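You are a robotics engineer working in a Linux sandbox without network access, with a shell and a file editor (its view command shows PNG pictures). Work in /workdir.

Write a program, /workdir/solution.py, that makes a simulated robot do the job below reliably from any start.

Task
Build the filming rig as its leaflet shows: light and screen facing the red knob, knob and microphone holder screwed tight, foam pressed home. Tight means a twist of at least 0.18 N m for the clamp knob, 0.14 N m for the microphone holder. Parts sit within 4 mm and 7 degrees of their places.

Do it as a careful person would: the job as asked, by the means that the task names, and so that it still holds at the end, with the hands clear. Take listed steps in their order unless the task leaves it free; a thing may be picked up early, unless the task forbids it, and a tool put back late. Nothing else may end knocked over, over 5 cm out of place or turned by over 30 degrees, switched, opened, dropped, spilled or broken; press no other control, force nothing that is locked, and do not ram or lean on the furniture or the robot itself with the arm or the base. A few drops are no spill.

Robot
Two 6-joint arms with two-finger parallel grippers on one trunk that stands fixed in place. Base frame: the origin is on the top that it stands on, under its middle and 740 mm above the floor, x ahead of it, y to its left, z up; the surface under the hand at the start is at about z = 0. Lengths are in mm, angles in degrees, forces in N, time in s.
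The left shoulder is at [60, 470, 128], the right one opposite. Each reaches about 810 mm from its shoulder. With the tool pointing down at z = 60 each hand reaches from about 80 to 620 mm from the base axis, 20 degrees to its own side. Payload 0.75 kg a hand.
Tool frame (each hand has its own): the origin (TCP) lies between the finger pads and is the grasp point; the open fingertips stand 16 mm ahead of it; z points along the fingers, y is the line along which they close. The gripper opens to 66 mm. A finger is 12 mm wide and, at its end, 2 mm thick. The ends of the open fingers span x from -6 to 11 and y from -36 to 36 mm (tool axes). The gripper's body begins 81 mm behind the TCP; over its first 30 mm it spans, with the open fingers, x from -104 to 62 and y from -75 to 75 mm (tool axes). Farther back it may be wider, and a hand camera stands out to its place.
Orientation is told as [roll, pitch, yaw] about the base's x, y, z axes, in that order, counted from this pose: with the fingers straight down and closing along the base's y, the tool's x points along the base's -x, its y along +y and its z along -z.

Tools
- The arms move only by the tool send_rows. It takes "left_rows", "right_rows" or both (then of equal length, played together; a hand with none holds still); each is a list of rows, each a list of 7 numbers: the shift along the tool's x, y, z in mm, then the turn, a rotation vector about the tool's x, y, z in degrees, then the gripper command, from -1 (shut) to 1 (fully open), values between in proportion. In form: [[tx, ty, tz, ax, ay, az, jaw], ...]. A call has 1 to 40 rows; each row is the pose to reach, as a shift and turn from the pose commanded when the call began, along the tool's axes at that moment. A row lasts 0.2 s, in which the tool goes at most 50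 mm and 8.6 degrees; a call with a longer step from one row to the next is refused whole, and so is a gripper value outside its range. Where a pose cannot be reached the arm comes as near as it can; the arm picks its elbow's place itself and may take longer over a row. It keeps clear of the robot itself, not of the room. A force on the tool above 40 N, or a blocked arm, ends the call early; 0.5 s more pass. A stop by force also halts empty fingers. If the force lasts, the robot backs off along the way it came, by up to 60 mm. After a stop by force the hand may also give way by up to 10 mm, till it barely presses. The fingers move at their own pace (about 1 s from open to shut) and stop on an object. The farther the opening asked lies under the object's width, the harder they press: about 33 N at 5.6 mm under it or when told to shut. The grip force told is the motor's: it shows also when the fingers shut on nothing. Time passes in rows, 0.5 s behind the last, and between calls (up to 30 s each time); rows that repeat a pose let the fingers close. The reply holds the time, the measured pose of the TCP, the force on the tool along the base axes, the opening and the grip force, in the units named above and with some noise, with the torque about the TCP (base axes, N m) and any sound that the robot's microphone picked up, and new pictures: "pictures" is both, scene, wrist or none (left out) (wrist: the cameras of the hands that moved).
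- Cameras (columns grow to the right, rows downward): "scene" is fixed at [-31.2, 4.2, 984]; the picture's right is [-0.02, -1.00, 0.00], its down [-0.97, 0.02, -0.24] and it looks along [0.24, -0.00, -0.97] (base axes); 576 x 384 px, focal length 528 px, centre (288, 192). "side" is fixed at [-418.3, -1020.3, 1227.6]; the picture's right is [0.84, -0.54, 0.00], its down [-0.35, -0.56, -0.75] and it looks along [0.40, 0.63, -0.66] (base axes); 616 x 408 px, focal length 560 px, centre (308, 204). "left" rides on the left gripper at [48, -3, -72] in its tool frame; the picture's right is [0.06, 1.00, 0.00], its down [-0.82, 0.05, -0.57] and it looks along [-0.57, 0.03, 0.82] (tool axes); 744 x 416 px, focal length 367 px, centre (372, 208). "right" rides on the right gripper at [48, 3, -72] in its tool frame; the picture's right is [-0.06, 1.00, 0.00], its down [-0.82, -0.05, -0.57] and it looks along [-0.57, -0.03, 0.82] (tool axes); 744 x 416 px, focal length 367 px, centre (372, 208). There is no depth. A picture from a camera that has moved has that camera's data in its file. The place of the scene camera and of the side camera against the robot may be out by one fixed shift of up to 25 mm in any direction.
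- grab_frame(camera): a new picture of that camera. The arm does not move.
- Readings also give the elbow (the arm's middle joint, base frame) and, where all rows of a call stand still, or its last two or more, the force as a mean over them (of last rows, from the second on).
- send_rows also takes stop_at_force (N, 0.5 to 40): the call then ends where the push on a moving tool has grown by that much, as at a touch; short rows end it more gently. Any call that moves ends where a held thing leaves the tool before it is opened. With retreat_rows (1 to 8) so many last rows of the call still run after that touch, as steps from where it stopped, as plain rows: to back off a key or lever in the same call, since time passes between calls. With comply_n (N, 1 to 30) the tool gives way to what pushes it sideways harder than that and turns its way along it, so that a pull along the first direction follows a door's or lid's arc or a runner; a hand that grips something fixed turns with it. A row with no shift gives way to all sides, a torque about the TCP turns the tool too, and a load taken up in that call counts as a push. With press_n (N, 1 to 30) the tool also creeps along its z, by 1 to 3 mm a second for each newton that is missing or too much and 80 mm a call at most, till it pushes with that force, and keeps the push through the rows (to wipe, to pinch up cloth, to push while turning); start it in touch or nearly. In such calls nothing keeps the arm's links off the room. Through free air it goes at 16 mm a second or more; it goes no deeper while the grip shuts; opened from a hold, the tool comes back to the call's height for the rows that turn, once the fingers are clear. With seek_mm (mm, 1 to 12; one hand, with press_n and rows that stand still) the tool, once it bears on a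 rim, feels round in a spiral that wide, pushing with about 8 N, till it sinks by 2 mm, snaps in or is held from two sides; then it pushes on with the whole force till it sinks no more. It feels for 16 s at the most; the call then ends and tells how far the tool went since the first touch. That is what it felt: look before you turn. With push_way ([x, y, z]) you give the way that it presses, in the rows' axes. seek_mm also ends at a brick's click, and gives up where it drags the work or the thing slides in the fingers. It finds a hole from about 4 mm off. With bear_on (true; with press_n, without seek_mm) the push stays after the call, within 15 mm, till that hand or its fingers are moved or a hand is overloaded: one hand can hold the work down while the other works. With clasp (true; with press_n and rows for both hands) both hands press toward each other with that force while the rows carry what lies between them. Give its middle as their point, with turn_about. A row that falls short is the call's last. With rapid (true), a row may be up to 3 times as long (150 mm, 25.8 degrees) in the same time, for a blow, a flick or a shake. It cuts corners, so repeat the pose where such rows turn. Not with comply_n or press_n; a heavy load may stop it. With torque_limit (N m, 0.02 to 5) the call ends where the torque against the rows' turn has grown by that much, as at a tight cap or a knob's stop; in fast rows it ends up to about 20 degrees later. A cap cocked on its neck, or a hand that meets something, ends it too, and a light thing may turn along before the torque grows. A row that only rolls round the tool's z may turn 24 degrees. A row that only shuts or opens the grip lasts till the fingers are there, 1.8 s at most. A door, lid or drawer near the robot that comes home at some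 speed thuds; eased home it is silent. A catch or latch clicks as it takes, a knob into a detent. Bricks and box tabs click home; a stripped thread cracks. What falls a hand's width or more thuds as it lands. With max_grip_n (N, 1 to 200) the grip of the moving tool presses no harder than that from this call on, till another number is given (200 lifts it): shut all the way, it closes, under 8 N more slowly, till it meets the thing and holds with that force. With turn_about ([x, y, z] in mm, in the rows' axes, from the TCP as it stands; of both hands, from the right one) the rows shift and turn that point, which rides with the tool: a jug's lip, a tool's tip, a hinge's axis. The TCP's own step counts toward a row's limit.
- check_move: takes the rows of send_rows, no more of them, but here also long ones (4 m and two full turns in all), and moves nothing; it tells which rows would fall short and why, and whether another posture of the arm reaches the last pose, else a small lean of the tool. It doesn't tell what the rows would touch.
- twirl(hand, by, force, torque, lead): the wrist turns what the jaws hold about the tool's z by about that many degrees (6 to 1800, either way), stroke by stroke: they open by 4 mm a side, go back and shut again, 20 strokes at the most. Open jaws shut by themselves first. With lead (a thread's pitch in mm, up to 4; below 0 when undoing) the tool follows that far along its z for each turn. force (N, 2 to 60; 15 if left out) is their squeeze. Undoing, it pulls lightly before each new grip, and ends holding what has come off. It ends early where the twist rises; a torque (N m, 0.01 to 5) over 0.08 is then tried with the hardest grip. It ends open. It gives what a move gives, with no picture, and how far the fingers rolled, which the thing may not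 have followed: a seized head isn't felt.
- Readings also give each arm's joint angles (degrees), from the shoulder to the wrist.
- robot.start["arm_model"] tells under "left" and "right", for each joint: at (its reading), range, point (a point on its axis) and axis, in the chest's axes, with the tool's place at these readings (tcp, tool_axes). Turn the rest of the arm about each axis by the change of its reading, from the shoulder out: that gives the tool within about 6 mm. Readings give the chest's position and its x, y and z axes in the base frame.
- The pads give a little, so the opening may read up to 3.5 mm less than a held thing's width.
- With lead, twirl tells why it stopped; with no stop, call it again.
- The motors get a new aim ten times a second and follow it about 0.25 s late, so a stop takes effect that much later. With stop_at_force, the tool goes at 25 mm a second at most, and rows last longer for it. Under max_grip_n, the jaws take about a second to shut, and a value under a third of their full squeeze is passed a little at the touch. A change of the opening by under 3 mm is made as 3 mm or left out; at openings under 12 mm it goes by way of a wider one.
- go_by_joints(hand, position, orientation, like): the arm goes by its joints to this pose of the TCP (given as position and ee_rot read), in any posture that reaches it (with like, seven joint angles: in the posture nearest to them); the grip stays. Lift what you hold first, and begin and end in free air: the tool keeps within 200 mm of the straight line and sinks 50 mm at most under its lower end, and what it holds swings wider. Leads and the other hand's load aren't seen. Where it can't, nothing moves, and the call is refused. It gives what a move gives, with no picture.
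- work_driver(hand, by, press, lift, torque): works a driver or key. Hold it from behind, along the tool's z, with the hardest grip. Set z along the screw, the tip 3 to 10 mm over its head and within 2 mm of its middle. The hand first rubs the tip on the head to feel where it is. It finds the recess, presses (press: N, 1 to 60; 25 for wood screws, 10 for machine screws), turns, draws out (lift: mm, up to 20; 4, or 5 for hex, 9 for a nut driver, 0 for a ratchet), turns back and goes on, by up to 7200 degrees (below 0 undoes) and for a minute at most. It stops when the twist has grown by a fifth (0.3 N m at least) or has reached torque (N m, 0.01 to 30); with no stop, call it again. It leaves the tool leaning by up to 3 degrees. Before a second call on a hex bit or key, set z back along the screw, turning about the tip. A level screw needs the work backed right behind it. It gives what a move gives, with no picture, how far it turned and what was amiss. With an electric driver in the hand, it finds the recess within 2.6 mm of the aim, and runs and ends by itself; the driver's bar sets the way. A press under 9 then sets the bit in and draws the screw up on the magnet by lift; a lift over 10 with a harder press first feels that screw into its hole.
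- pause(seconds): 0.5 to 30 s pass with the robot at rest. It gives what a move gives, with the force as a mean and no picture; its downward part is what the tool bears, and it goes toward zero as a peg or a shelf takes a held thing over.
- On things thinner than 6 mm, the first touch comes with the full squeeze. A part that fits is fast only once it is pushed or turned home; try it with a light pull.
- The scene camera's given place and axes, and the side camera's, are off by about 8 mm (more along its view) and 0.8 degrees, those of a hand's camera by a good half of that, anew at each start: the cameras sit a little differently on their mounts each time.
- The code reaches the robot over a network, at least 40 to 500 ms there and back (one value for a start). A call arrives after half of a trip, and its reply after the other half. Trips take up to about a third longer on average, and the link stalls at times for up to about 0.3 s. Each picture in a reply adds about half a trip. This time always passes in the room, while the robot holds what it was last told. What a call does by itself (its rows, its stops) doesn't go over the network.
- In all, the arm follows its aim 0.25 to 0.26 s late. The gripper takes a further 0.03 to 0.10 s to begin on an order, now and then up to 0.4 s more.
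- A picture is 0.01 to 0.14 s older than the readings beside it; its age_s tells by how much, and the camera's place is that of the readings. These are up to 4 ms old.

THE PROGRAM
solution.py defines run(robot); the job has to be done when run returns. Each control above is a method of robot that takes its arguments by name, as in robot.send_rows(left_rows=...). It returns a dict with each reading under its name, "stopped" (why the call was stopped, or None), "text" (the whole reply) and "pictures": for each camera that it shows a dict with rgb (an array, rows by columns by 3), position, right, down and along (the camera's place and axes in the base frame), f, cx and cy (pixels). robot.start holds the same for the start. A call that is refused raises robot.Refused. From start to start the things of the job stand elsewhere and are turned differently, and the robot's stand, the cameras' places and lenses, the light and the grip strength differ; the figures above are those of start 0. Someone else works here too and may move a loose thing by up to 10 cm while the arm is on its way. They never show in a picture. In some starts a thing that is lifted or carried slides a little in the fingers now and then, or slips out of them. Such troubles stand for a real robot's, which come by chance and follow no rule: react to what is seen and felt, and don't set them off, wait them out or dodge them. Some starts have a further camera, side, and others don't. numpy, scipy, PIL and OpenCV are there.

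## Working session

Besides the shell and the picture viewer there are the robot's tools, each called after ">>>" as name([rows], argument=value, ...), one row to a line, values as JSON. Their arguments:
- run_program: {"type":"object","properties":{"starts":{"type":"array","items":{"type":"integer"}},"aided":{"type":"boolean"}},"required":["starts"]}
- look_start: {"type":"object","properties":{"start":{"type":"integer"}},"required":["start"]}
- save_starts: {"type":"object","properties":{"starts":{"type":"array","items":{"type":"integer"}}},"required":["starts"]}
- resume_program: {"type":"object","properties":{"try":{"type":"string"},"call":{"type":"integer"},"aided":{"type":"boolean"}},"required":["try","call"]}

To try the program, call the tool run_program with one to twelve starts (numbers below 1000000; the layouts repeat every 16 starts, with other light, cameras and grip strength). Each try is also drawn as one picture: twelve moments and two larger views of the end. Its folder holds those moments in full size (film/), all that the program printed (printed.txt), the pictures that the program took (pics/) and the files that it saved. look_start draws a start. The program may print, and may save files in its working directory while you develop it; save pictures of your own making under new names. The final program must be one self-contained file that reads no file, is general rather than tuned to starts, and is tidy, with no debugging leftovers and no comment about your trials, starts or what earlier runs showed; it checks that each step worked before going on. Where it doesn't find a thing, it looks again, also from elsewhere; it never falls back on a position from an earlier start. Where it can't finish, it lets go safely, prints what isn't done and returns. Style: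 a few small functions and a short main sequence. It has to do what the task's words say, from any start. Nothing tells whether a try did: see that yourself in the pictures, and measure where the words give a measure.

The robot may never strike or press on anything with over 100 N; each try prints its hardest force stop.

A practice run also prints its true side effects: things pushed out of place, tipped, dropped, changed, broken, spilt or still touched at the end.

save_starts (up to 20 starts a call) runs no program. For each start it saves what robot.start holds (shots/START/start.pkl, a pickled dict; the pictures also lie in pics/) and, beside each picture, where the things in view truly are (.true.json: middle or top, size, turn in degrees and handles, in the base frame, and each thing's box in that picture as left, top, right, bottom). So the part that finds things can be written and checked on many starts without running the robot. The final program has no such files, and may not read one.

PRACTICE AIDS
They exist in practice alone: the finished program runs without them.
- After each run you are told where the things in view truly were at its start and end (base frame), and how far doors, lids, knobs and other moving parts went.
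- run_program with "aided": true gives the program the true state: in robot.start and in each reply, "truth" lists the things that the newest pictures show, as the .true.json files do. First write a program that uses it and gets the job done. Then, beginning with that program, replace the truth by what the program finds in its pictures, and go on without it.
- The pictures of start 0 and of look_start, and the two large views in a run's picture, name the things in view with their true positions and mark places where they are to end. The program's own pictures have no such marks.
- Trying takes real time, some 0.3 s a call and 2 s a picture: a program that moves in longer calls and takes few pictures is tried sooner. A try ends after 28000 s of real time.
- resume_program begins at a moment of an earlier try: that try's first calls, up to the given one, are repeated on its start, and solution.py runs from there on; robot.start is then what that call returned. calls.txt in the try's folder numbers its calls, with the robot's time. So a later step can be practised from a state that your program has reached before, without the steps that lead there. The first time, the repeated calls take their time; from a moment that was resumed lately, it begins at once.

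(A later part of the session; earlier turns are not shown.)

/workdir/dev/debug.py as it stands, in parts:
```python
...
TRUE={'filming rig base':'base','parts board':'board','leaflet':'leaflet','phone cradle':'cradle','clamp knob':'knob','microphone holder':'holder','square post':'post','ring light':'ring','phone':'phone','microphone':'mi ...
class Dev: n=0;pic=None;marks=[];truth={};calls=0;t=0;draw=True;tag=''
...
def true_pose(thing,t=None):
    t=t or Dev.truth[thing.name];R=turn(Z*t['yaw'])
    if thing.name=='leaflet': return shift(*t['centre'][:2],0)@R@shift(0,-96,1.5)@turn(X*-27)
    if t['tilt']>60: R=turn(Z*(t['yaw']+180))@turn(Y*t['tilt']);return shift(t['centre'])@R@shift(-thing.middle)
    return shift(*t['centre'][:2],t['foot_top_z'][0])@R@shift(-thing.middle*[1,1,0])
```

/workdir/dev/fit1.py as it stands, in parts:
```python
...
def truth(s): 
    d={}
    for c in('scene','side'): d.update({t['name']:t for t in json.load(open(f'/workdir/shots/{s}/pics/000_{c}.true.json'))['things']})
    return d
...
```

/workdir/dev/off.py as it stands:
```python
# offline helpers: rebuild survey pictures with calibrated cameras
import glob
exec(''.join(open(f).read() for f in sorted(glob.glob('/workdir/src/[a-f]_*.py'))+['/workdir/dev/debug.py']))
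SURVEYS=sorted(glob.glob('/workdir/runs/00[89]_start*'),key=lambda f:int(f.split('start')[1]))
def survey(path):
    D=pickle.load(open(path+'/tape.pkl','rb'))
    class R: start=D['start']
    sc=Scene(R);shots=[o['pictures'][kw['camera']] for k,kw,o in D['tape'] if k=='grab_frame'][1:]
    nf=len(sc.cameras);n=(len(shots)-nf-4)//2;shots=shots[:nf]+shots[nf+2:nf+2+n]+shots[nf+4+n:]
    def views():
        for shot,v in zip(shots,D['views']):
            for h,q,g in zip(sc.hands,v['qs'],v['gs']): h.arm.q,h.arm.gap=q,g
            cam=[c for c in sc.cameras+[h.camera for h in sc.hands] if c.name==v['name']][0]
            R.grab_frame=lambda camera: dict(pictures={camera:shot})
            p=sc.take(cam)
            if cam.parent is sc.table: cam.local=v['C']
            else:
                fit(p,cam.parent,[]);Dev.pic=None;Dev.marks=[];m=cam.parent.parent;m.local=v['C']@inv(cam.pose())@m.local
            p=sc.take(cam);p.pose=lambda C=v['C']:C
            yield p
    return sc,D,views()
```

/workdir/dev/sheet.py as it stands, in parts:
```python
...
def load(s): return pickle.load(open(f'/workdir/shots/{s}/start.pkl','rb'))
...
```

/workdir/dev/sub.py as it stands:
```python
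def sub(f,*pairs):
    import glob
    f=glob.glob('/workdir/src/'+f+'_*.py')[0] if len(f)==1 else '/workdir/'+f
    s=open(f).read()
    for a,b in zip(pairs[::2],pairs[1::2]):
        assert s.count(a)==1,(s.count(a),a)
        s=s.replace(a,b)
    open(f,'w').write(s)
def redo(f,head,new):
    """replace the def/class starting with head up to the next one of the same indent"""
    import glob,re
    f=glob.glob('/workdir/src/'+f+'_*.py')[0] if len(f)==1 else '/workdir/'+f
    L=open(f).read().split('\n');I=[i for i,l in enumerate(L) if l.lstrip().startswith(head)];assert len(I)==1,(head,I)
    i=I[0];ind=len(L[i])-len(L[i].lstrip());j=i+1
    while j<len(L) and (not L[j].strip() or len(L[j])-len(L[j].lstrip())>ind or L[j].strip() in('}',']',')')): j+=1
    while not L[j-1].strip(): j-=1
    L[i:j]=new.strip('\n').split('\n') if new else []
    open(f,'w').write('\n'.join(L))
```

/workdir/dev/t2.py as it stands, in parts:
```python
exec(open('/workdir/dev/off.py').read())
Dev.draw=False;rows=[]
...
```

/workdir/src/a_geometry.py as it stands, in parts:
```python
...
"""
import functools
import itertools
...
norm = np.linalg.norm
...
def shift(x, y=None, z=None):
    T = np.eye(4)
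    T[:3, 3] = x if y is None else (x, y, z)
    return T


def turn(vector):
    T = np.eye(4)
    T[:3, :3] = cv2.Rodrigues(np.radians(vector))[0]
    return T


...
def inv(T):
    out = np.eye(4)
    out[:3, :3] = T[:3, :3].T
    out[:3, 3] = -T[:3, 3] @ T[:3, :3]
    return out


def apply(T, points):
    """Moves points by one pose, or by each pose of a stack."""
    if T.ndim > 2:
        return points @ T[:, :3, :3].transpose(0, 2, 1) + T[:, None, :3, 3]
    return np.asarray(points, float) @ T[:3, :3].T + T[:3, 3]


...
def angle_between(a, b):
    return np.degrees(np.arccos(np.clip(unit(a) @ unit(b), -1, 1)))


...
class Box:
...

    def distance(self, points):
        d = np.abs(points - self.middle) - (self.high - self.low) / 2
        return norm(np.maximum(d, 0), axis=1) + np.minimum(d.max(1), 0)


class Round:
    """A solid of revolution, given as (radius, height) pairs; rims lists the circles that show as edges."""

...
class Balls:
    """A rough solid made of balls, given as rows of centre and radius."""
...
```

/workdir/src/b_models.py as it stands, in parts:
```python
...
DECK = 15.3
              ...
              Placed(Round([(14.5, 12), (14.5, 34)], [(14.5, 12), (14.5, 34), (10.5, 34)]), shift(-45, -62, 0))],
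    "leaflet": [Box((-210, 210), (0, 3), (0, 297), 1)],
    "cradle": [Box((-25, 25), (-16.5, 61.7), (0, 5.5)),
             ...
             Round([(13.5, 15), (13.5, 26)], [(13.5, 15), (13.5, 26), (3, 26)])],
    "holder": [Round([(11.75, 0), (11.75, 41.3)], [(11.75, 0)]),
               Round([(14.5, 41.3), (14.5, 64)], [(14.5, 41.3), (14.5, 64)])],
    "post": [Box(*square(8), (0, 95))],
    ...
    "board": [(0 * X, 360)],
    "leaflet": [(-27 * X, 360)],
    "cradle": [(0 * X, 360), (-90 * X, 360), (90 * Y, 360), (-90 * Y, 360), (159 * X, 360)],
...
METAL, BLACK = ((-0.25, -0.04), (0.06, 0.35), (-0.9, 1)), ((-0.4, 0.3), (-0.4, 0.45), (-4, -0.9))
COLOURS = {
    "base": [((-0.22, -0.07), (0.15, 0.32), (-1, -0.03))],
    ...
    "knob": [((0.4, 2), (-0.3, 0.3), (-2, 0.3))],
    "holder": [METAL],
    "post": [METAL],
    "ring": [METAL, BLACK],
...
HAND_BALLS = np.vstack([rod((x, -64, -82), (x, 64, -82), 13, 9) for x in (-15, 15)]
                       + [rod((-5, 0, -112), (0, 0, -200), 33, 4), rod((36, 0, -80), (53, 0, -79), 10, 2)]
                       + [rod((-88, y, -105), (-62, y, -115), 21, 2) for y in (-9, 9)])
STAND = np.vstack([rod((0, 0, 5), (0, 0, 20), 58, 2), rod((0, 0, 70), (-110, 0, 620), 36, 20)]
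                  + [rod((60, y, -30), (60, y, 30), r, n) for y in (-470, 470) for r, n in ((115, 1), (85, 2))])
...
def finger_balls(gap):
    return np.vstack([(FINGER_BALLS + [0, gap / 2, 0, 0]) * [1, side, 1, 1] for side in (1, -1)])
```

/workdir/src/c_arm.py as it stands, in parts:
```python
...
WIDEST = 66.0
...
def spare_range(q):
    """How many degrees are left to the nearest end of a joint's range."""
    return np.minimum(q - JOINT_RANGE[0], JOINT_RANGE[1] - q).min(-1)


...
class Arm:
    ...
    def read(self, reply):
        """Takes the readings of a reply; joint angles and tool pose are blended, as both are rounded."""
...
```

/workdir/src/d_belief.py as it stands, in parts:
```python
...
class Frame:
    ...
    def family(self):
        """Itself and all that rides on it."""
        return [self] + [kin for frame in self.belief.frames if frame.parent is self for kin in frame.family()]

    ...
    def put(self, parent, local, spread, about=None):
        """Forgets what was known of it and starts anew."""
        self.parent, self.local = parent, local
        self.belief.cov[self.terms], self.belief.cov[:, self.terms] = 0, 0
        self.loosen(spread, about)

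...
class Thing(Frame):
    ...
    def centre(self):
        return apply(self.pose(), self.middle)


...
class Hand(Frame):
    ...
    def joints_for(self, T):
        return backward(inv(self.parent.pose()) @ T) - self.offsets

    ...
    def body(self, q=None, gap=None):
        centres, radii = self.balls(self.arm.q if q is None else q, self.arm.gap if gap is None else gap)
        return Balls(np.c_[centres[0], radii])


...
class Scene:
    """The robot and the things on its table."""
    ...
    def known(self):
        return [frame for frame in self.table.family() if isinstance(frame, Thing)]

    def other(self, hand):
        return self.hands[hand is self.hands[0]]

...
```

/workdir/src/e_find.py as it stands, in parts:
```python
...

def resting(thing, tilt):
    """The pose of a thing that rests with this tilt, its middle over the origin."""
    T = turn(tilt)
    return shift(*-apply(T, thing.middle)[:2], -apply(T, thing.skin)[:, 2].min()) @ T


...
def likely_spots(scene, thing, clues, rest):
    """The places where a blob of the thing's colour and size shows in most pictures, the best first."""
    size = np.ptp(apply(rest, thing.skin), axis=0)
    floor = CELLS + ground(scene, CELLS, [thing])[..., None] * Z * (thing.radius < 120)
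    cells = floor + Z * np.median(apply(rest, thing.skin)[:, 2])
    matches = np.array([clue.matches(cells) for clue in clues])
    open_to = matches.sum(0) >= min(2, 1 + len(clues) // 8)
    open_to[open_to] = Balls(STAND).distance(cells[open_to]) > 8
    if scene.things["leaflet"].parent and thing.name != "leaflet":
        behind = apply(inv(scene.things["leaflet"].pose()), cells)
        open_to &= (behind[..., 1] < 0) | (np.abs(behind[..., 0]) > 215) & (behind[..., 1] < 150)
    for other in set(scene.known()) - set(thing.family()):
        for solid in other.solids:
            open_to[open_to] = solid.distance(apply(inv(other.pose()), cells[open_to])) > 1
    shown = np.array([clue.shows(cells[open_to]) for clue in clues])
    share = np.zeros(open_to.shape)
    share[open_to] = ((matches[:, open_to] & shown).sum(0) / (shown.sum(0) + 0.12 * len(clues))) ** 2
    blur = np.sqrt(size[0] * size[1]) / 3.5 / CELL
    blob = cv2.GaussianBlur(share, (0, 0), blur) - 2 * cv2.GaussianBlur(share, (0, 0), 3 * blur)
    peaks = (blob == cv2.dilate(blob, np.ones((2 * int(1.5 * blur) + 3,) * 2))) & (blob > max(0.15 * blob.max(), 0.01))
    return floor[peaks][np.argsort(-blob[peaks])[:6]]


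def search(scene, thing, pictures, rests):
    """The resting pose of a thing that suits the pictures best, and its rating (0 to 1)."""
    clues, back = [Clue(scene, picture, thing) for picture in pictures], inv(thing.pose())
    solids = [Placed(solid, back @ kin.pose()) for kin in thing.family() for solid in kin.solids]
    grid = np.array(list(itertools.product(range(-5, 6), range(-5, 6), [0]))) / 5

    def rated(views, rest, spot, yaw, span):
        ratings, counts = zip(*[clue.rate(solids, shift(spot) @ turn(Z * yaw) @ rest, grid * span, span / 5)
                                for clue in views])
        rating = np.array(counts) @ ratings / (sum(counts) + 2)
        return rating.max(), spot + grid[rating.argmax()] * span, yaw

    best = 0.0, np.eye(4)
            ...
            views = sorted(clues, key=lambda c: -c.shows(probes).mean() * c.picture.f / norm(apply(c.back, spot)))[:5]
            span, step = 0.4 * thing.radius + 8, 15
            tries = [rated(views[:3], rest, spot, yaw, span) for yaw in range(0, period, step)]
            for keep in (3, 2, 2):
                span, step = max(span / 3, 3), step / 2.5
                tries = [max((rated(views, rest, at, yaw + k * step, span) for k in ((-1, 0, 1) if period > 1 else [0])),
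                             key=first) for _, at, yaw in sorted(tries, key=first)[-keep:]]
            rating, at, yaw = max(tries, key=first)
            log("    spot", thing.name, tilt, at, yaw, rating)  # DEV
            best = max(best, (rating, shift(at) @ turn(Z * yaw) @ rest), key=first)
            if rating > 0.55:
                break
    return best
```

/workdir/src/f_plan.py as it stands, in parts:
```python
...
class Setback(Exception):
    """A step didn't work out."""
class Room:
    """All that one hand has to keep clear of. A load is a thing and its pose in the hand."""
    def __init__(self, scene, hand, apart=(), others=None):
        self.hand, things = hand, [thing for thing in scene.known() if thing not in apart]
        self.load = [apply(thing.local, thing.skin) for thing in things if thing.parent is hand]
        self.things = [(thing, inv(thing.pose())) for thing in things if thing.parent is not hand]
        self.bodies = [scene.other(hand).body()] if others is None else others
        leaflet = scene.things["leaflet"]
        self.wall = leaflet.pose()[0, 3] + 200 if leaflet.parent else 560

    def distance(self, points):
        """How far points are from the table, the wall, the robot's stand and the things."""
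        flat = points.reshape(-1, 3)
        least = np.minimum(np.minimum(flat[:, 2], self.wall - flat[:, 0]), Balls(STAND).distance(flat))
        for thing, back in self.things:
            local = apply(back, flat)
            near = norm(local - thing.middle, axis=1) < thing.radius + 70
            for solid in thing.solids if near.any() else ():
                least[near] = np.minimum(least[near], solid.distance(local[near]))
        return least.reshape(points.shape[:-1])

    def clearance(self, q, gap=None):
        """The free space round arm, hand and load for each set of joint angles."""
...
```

View /workdir/view/m.png

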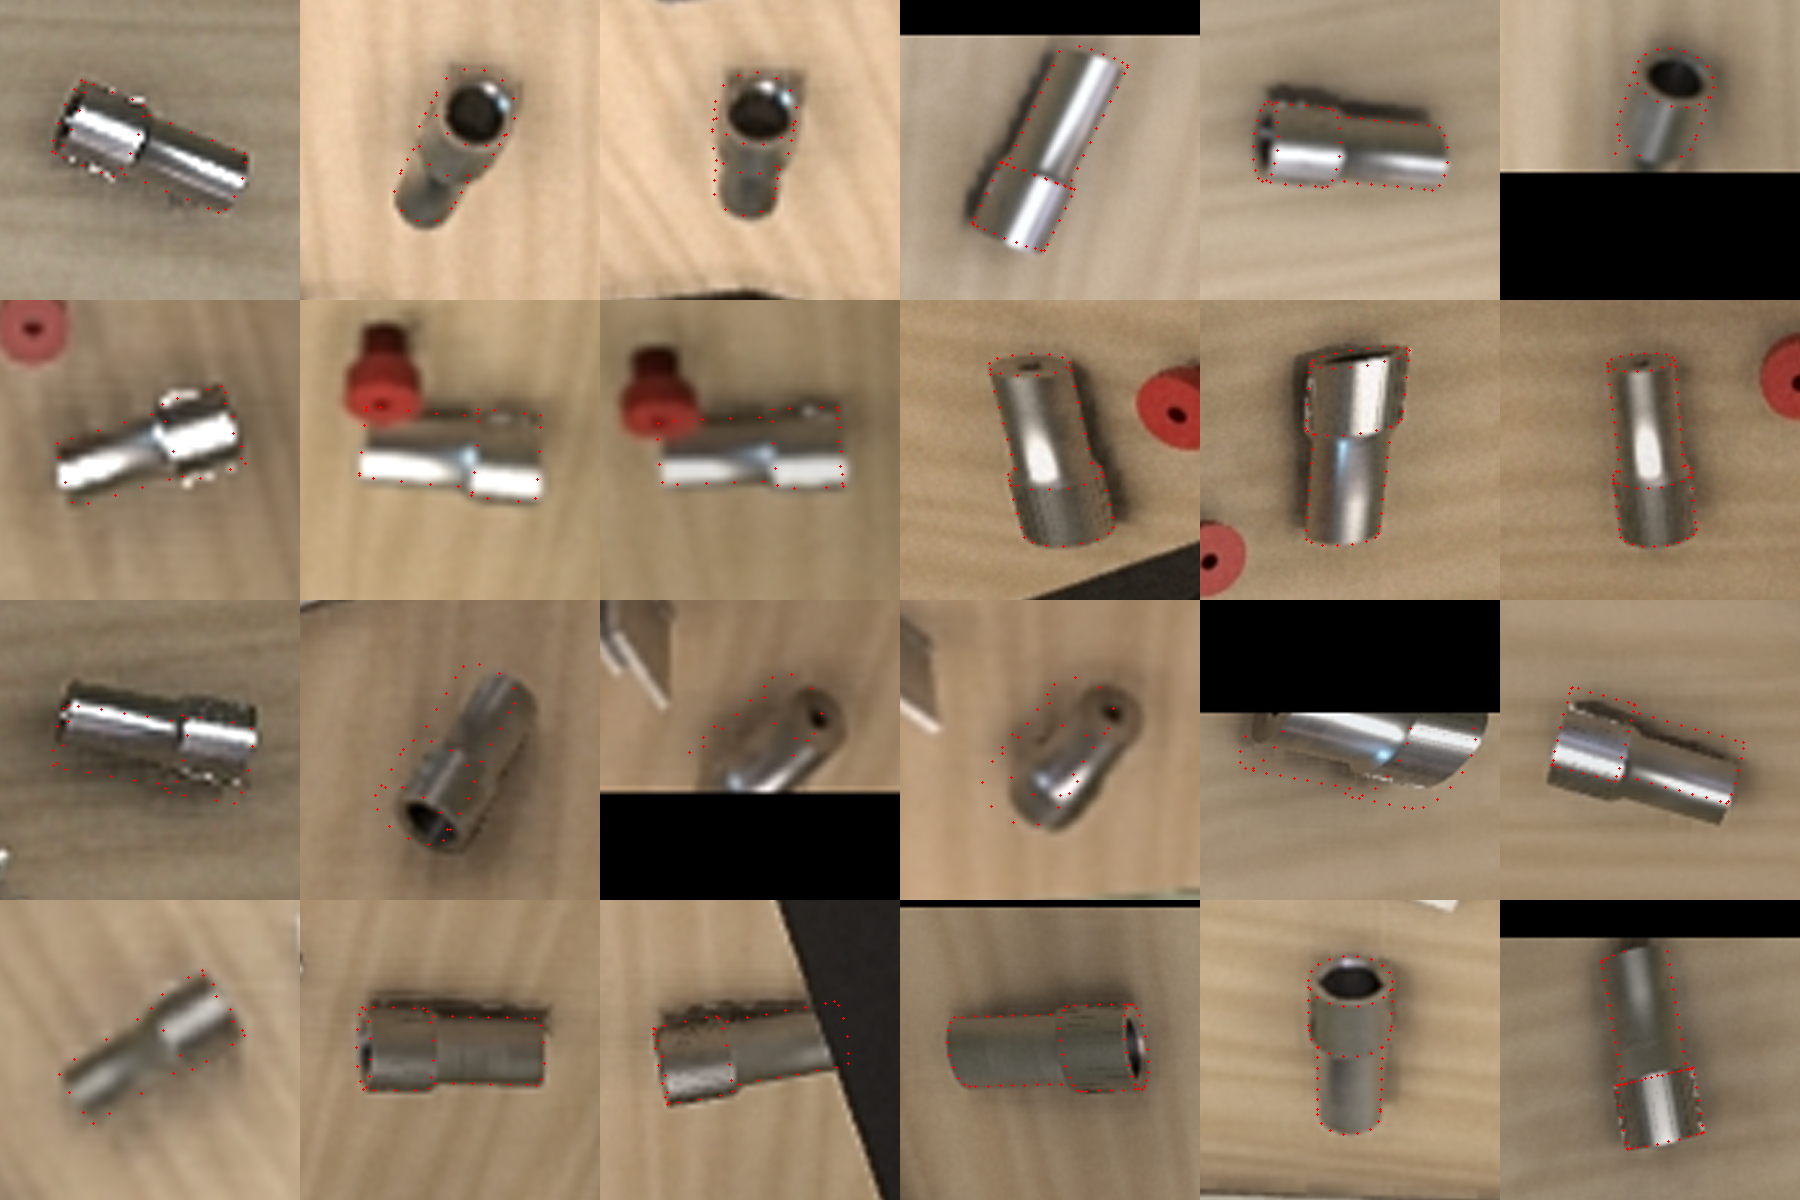

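```bash
cd /workdir && python - <<'EOF'
import sys;sys.path.insert(0,'/workdir/dev')
from sub import *
sub('b','(0, 3), (0, 297), 1)','(0, 3), (0, 305), 1)','(-27 * X, 360)','(-30.3 * X, 360)',
'"holder": [METAL],\n    "post": [METAL],','"holder": [METAL, MIRRORED],\n    "post": [METAL, MIRRORED],',
'COLOURS = {','MIRRORED = ((-0.2, 0.05), (-0.08, 0.2), (-1.2, -0.35))\nCOLOURS = {',
'''[(11.75, 0)]),
               Round([(14.5, 41.3), (14.5, 64)], [(14.5, 41.3), (14.5, 64)])]''','''[(11.75, 0), (3, 0)]),
               Round([(14.5, 41.3), (14.5, 64)], [(14.5, 41.3), (14.5, 64), (10.5, 62.5)], 10.9)]''')
sub('e','''open_to &= (behind[..., 1] < 0) | (np.abs(behind[..., 0]) > 215) & (behind[..., 1] < 150)''','''open_to &= (behind[..., 1] < -12) | (np.abs(behind[..., 0]) > 222) & (behind[..., 1] < 150)''',
'''            log("    spot"''','''            rating *= room_round(others, apply(shift(at) @ turn(Z * yaw) @ rest, thing.skin)).min() > -4
            log("    spot"''',
'''    for other in set(scene.known()) - set(thing.family()):
        for solid in other.solids:
            open_to[open_to] = solid.distance(apply(inv(other.pose()), cells[open_to])) > 1
''','''    open_to[open_to] = room_round(set(scene.known()) - set(thing.family()), cells[open_to]) > 2
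''','''    grid = np.array(list''','''    others = set(scene.known()) - set(thing.family())
    grid = np.array(list''',
'def resting(','''def room_round(things, points):
    """How far points are from the nearest of the things, up to 70 mm."""
    least = np.full(len(points), 70.0)
    for thing in things:
        local = apply(inv(thing.pose()), points)
        near = norm(local - thing.middle, axis=1) < thing.radius + 70
        for solid in thing.solids if near.any() else ():
            least[near] = np.minimum(least[near], solid.distance(local[near]))
    return least


def resting(''')
sub('e','up to 70 mm','up to 90 mm','70.0','90.0','radius + 70','radius + 80')
sub('f','''        self.things = [(thing, inv(thing.pose())) for thing in things if thing.parent is not hand]''','''        self.things = [thing for thing in things if thing.parent is not hand]''')
redo('f','def distance(self','''
    def distance(self, points):
        """How far points are from the table, the wall, the robot's stand and the things."""
        flat = points.reshape(-1, 3)
        each = flat[:, 2], self.wall - flat[:, 0], Balls(STAND).distance(flat), room_round(self.things, flat)
        return np.min(each, 0).reshape(points.shape[:-1])
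''')
sub('dev/debug.py','turn(X*-27)','turn(X*-30.3)')
EOF
cat > src/g_grasp.py <<'EOF'
# ---------------------------------------------------------------- choosing grasps

# Each part's place on the base, and how far above it the part first meets what takes it.
SEATS = {
    "cradle": (shift(-30, -52, DECK), 18),
    "knob": (shift(-30, -52, DECK + 5.5), 12.5),
    "holder": (shift(92, 0, DECK), 10),
    "post": (shift(-30, 48, DECK), 28.3),
    "ring": (shift(-30, 48, DECK + 73), 22),
    "phone": (shift(-30, -0.25, DECK + 5.5), 28.5),
    "microphone": (shift(92, 0, DECK + 24), 40),
    "foam": (shift(92, 0, DECK + 87), 26),
}
BACK_OFF = 55
Grasp = collections.namedtuple("Grasp", "pose width cost")
Leg = collections.namedtuple("Leg", "hand grasp start end")


def pinches(point, closing, ways, width, depth, cost=0.0):
    """Grasps that close along one axis on a point, the fingertips reaching depth past it; ways are (way, cost)."""
    for (way, extra), side in itertools.product(ways, (1, -1)):
        T = shift(point)
        T[:3, :3] = np.c_[np.cross(side * closing, way), side * closing, way]
        yield Grasp(T @ shift(-3 * (depth < 15), 0, depth - 15.5), width, cost + extra)


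def fan(axis, angles, dear=60.0, middle=-Z):
    """Ways to come in that lean from the middle one; a lean of dear degrees costs 1."""
    return [(turn(axis * a)[:3, :3] @ middle, abs(a) / dear) for a in angles]


def all_grasps(name):
    leans = range(-90, 91, 15)
    if name == "cradle":
        yield from pinches((0, 59.6, 28), Y, fan(Y, leans), 4.2, 14)
        yield from pinches((0, 20, 4), X, fan(X, range(-180, 180, 30)), 50, 2, 3)
        yield from pinches((0, -8, 2.75), Z, fan(Z, leans[::2], 90, Y), 5.5, 10, 3)
        for x in (-18, 18):
            yield from pinches((x, 25, 2.75), Z, fan(Z, leans[2:-2:2], 90, -np.sign(x) * X), 5.5, 10, 3)
    if name == "knob":
        yield from pinches(21 * Z, Y, fan(Y, [0]), 27, 15.5)
        yield from pinches(20.5 * Z, Y, fan(Y, range(15, 166, 15)), 27, 6, 0.5)
        yield from pinches(6 * Z, Y, fan(Y, range(0, 46, 15), 60, Z), 17.6, 4, 2)
    if name == "holder":
        yield from pinches(54 * Z, Y, fan(Y, [0]), 29, 15.5)
        yield from pinches(51 * Z, Y, fan(Y, range(30, 91, 10), 200), 29, 7, 0.5)
        yield from pinches(14 * Z, Y, fan(Y, range(0, 91, 30), 200, Z), 23.5, 6, 1.5)
    if name == "post":
        yield from pinches(84 * Z, Y, fan(Y, leans[6:]), 16, 12)
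        yield from pinches(75 * Z, Y, fan(Y, leans[8:]), 16, 1, 1)
    if name == "ring":
        for angle in range(-120, 121, 20):
            spoke = turn(Y * angle)[:3, 2]
            point, cost = 98 * Z + 61 * spoke, 2.5 * abs(spoke[0])
            yield from pinches(point, Y, fan(Y, range(-60, 61, 20), 90, -spoke), 20, 9, cost)
            for face in (1, -1):
                yield from pinches(point, spoke, fan(spoke, range(-40, 41, 20), 90, face * Y), 23, 5, cost + 0.6)
    if name == "phone":
        for x in range(-60, 61, 12):
            yield from pinches((x, 0, 60), Y, fan(Y, leans, 150), 9, 12, abs(x) / 25)
    if name == "microphone":
        yield from pinches(71.5 * Z, Y, fan(Y, leans[6:]), 26, 5)
        yield from pinches(52 * Z, Y, fan(Y, (90, 105)), 20, 7)
        yield from pinches(61.5 * Z, Y, fan(Y, leans[8:11]), 34, 8, 1)
    if name == "foam":
        yield from pinches(19 * Z, Y, fan(Y, leans[6:]), 42, 8)


@functools.cache
def grasps_of(thing):
    """The grasps in which nothing but the fingertips touches the thing."""
    def fits(grasp):
        fingers = apply(grasp.pose, finger_balls(grasp.width)[:, :3])
        return all((solid.distance(fingers) > finger_balls(0)[:, 3] - 1.2).all()
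                   and (solid.distance(apply(grasp.pose, HAND_BALLS[:, :3])) > HAND_BALLS[:, 3] + 7).all()
                   for solid in thing.solids)

    return [grasp for grasp in all_grasps(thing.name) if fits(grasp)]


def likenesses(thing):
    """The turns that leave a thing looking the same."""
    if thing.name == "post":
        return np.array([turn(Z * a) @ flip for a in (0, 90, 180, 270) for flip in (np.eye(4), shift(95 * Z) @ turn(180 * X))])
    return np.array([turn(Z * a) for a in range(0, 360, 360 if thing.name in ("cradle", "ring", "phone") else 15)])


def rate_grasps(scene, hand, thing, pose, rise, grasps):
    """What each grasp costs (rows) on each likeness of the thing at a pose (columns), if it is lifted by rise."""
    room, alike = Room(scene, hand, [thing], others=[]), pose @ likenesses(thing)
    costs = np.full((len(grasps), len(alike)), np.inf)
    for row, grasp in zip(costs, grasps):
        T = alike @ grasp.pose
        q = hand.joints_for(np.vstack([T, T @ shift(-0.4 * BACK_OFF * Z), T @ shift(-BACK_OFF * Z),
                                       shift(0.5 * rise * Z) @ T, shift(rise * Z) @ T])).reshape(5, -1, 6)
        spare = spare_range(q).min(0)
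        fine = (spare > 0) & (np.ptp(q, axis=0).max(1) < 70)
        if fine.any():
            opened = room.clearance(q[:3, fine].reshape(-1, 6), min(grasp.width + 12, WIDEST)).reshape(3, -1)
            free = np.vstack([opened, room.clearance(q[3:, fine].reshape(-1, 6), grasp.width).reshape(2, -1)])
            tight = 5 / np.maximum(free[0], 0.1) + 16 / np.maximum(free[1:].min(0), 0.1)
            row[fine] = np.where(free.min(0) > 1.5, grasp.cost / 2 + tight + 5 / (spare[fine] + 2), np.inf)
    return costs, alike


def best_holds(scene, thing, pose, rise, usable=None):
    """For each hand and grasp that will do, the least cost and the likeness of the pose that has it."""
    holds = {}
    for hand in scene.hands:
        keys = [k for k in range(len(grasps_of(thing))) if usable is None or (hand, k) in usable]
        costs, alike = rate_grasps(scene, hand, thing, pose, rise, [grasps_of(thing)[k] for k in keys])
        holds.update({(hand, k): (row.min(), alike[row.argmin()]) for k, row in zip(keys, costs) if row.min() < np.inf})
    return holds


def cheapest_leg(thing, starts, ends):
    legs = [(starts[key][0] + ends[key][0], Leg(key[0], grasps_of(thing)[key[1]], starts[key][1], ends[key][1]))
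            for key in starts if key in ends]
    return min(legs, key=first, default=(np.inf, None))


def ways_by_table(scene, thing, picks, places):
    """Plans that stand the thing on a free spot of the table and take it anew."""
    spots = CELLS[20:90:5, 40:-40:5].reshape(-1, 3)
    room = Room(scene, scene.hands[0], [thing])
    free = np.minimum(room_round(room.things, spots + 10 * Z), Balls(STAND).distance(spots))
    merit = np.minimum(free, 75) - 0.06 * norm(spots - [290, 0.3 * thing.centre()[1], 0], axis=1)
    for _ in range(3):
        spot = spots[np.where(free > thing.radius, merit, -np.inf).argmax()]
        merit[norm(spots - spot, axis=1) < 110] -= 1000
        for yaw in range(0, *{"cradle": (360, 45), "post": (90, 30)}.get(thing.name, (1, 1))):
            stops = best_holds(scene, thing, shift(spot) @ turn(Z * yaw) @ resting(thing, 0 * X), 45, {*picks, *places})
            (a, out), (b, on) = cheapest_leg(thing, picks, stops), cheapest_leg(thing, stops, places)
            yield a + b + 1, [out, on]


def ways_by_air(scene, thing, picks, places):
    """Plans that pass the thing from one hand to the other."""
    grasps, pairs = grasps_of(thing), []
    for giver, x, yaw, tilt in itertools.product(scene.hands, (240, 330), range(0, 360, 30), (0, 90)):
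        pose, sides = shift(x, 0, 330) @ turn(Z * yaw) @ turn(X * tilt) @ shift(-thing.middle), []
        for hand, holds in (giver, picks), (scene.other(giver), places):
            keys = sorted((k for owner, k in holds if owner is hand), key=lambda k: holds[hand, k][0])[:40]
            side = [(holds[hand, k][0] + grasps[k].cost / 2, k, T) for k in keys for T in pose @ likenesses(thing)[::3]]
            if side:
                T = np.array([T @ grasps[k].pose for _, k, T in side])
                spare = np.minimum(*[spare_range(hand.joints_for(T @ shift(-back * Z))) for back in (0, BACK_OFF)])
                side = [(cost + 5 / (s + 2), k, T) for (cost, k, T), s in zip(side, spare) if s > 3]
            sides.append(sorted(side, key=first)[:25])
        pairs += [(a[0] + b[0] + 2 + tilt / 60, giver, a[1:], b[1:]) for a, b in itertools.product(*sides)
                  if norm(apply(a[2] @ grasps[a[1]].pose, -80 * Z) - apply(b[2] @ grasps[b[1]].pose, -80 * Z)) > 150]
    for cost, giver, (i, given), (k, taken) in sorted(pairs, key=first)[:1500]:
        taker = scene.other(giver)
        q = giver.joints_for(given @ grasps[i].pose), taker.joints_for(taken @ grasps[k].pose)
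        room = Room(scene, taker, [thing], others=[giver.body(q[0], grasps[i].width + 12)])
        if room.clearance(q[1], grasps[k].width + 20) > 12 and Room(scene, giver, [thing], []).clearance(q[0]) > 25:
            yield cost, [Leg(giver, grasps[i], picks[giver, i][1], given), Leg(taker, grasps[k], taken, places[taker, k][1])]
            return


def plan_legs(scene, thing):
    """How to bring a thing to its seat: in one go, or with a new grasp on the way."""
    seat, depth = SEATS[thing.name]
    picks = best_holds(scene, thing, thing.pose(), 45)
    straight = {(hand, k) for hand in scene.hands for k in (0, 1)} if thing.name in ("knob", "holder") else None
    places = best_holds(scene, thing, scene.things["base"].pose() @ seat, depth + 20, straight)
    cost, leg = cheapest_leg(thing, picks, places)
    plans = [(cost, [leg])]
    if cost > 5.5 and thing.name not in ("ring", "phone"):
        plans += ways_by_table(scene, thing, picks, places)
    if min(plans, key=first)[0] > (7 if thing.name in ("ring", "phone") else 14):
        plans += ways_by_air(scene, thing, picks, places)
    cost, legs = min(plans, key=first)
    log("plan", thing.name, len(picks), len(places), np.array([p[0] for p in plans]))  # DEV
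    if cost == np.inf:
        raise Setback(f"no hand can bring the {thing.name} to its place")
    return legs


EOF
sed -i 's/^import functools/import collections\nimport functools/' src/a_geometry.py
sed -i 's/\[a-f\]_/[a-z]_/' dev/off.py
cat >> dev/off.py <<'EOF'
def layout(s):
    class R: start=pickle.load(open(f'/workdir/shots/{s}/start.pkl','rb'))
    sc=Scene(R);Dev.truth={}
    for f in glob.glob(f'/workdir/shots/{s}/pics/*.true.json'):
        for t in json.load(open(f))['things']:
            if t['name'] in TRUE: Dev.truth[TRUE[t['name']]]=t
    Dev.truth.setdefault('board',dict(Dev.truth['phone'],foot_top_z=[0,0]))
    if s==14: Dev.truth['microphone']['yaw']+=90
    for n,t in sc.things.items(): t.put(sc.table,true_pose(t),np.zeros(6))
    return sc
def describe(l):
    G=l.grasp.pose;return '%s %s z%s y%s'%(l.hand.name[0],G[:3,3].round(),G[:3,2].round(1),G[:3,1].round(1))
EOF
cat > dev/tplan.py <<'EOF'
import sys
exec(open('/workdir/dev/off.py').read())
L=[]
def log(*a): L.append(a)
for s in range(int(sys.argv[1]),16,2):
    sc=layout(s);print(s,end=': ')
    for n,(seat,d) in SEATS.items():
        th=sc.things[n];t=time.process_time()
        try: legs=plan_legs(sc,th);out=''.join(l.hand.name[0]+'%d'%angle_between(l.grasp.pose[:3,2],-Z)+('@%d'%l.grasp.pose[0,3] if n in('ring','phone') else '')+('R' if l.grasp.width==23 else '') for l in legs)
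        except Setback as e: out='FAIL %d %d'%L[-1][2:4]
        print(n[:4],out,'%.1f (%.0fs)'%(L[-1][-1].min(),time.process_time()-t),end=' | ',flush=True)
        th.put(sc.things['base'],seat,np.zeros(6))
    print()
EOF
export OMP_NUM_THREADS=1 OPENBLAS_NUM_THREADS=1; python dev/tplan.py 0 > /tmp/a.txt 2>&1 & python dev/tplan.py 1 > /tmp/b.txt 2>&1; wait; cat /tmp/a.txt /tmp/b.txt
```

```text
0: crad r0 2.6 (0s) | knob r0 4.1 (0s) | hold r50r0 5.0 (1s) | post r29 1.6 (0s) | ring l90@-6R 2.4 (1s) | phon l29@64 7.4 (1s) | micr l14 1.5 (1s) | foam r0 2.3 (1s) | 
2: crad l14 5.2 (0s) | knob r0 4.0 (0s) | hold r39r0 5.0 (1s) | post l0 1.1 (0s) | ring l19@0 1.5 (1s) | phon l45@0r45@64 8.3 (2s) | micr l45 2.1 (1s) | foam r0 2.4 (1s) | 
4: crad r0 2.7 (0s) | knob FAIL 9 2 inf (1s) | hold r50r0 5.1 (1s) | post l14 1.4 (0s) | ring l90@-3R 1.8 (1s) | phon l45@0r59@52 7.7 (1s) | micr l0 1.4 (1s) | foam r0 2.4 (1s) | 
6: crad l0 2.7 (0s) | knob r0 4.0 (0s) | hold r39r0 5.0 (1s) | post l14 1.3 (0s) | ring l39@-1 1.5 (1s) | phon l59@-64 5.5 (1s) | micr r59 3.2 (1s) | foam r0 2.4 (1s) | 
8: crad r0 2.4 (0s) | knob r0 4.0 (0s) | hold r39r0 5.3 (1s) | post l0 1.1 (0s) | ring l39@18 3.1 (1s) | phon l45@0r29@64 9.7 (2s) | micr l29 2.0 (1s) | foam r0 2.4 (1s) | 
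10: crad r0 2.4 (0s) | knob r0 4.2 (0s) | hold r39r0 5.1 (1s) | post l14 1.5 (0s) | ring l39@-6 1.7 (1s) | phon l59@-28 6.1 (1s) | micr l0r14 3.7 (2s) | foam r0 2.3 (1s) | 
12: crad r0 2.4 (0s) | knob r0 4.1 (0s) | hold r90l0 8.4 (1s) | post l0 1.1 (0s) | ring l19@-39 4.3 (1s) | phon l45@64 6.7 (1s) | micr l0 1.4 (1s) | foam r45 3.4 (1s) | 
14: crad r0 2.4 (0s) | knob r0 4.0 (0s) | hold l80l0 7.2 (1s) | post l0 1.1 (0s) | ring l59@7 2.3 (1s) | phon l45@64 5.3 (2s) | micr l45 2.7 (1s) | foam r14 2.9 (1s) | 
1: crad r0 2.6 (0s) | knob r0 4.1 (0s) | hold r50r0 5.1 (1s) | post l14 1.3 (0s) | ring l39@-1 1.5 (1s) | phon l75@-50 4.9 (1s) | micr r45 2.1 (1s) | foam r0 2.3 (1s) | 
3: crad r0 2.4 (0s) | knob r0 4.2 (0s) | hold l59l0 5.1 (1s) | post l29 1.6 (0s) | ring l59@-27r90@0R 6.1 (1s) | phon l29@0r59@-61 8.0 (1s) | micr l14 1.5 (1s) | foam r59 5.0 (1s) | 
5: crad r0 2.4 (0s) | knob r0 4.2 (0s) | hold r59r0 6.4 (1s) | post l0 1.1 (0s) | ring l19@-5 1.4 (1s) | phon l45@0r59@52 7.9 (2s) | micr r29 2.8 (1s) | foam r0 2.3 (1s) | 
7: crad r0 2.5 (0s) | knob r0 4.2 (0s) | hold r59r0 5.0 (1s) | post l14 1.5 (0s) | ring l90@3R 1.9 (1s) | phon l45@0r45@48 9.2 (1s) | micr l0 1.5 (1s) | foam r0 2.3 (1s) | 
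9: crad r0 2.7 (0s) | knob r0 4.2 (0s) | hold r50r0 5.0 (1s) | post l14 1.5 (0s) | ring l39@-6 1.7 (1s) | phon l75@-50 4.7 (1s) | micr l45 2.2 (1s) | foam r0 2.3 (1s) | 
11: crad r0 2.4 (0s) | knob r0 4.0 (0s) | hold r70r0 5.8 (1s) | post l0 1.3 (0s) | ring l59@4r39@-41 5.8 (1s) | phon l45@0r59@-64 7.2 (1s) | micr l45 2.1 (1s) | foam r0 2.4 (1s) | 
13: crad r0 2.4 (0s) | knob r0 4.0 (0s) | hold r59l0 5.7 (1s) | post l14 1.4 (0s) | ring l19@38 3.2 (1s) | phon l45@4r59@-64 7.6 (1s) | micr l0 1.4 (1s) | foam r0 2.9 (1s) | 
15: crad r0 2.4 (0s) | knob r0 4.1 (0s) | hold r39r0 5.2 (1s) | post l14 1.6 (0s) | ring l90@-3R 2.1 (1s) | phon l29@64 7.4 (2s) | micr l0 1.5 (1s) | foam r0 2.3 (1s) | 
```

```bash
cd /workdir && ls && wc -l src/* dev/*.py
```

```text
data
dev
pics
runs
shots
solution.py
src
start0
view
   281 src/a_geometry.py
    99 src/b_models.py
   104 src/c_arm.py
   372 src/d_belief.py
   129 src/e_find.py
    84 src/f_plan.py
   179 src/g_grasp.py
    25 dev/col.py
    44 dev/debug.py
    16 dev/e1.py
    34 dev/e2.py
    39 dev/e3.py
    27 dev/e4.py
    40 dev/e5.py
    24 dev/e6.py
    36 dev/e7.py
    21 dev/fing.py
    23 dev/fing2.py
    28 dev/fing3.py
   129 dev/fit0.py
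    20 dev/fit1.py
    26 dev/handfit.py
    44 dev/kin.py
    51 dev/lib0.py
    18 dev/mont.py
    33 dev/off.py
    12 dev/sheet.py
    28 dev/small.py
    19 dev/small2.py
    18 dev/sub.py
    15 dev/t2.py
    20 dev/tfind.py
    13 dev/tplan.py
  2051 total
```

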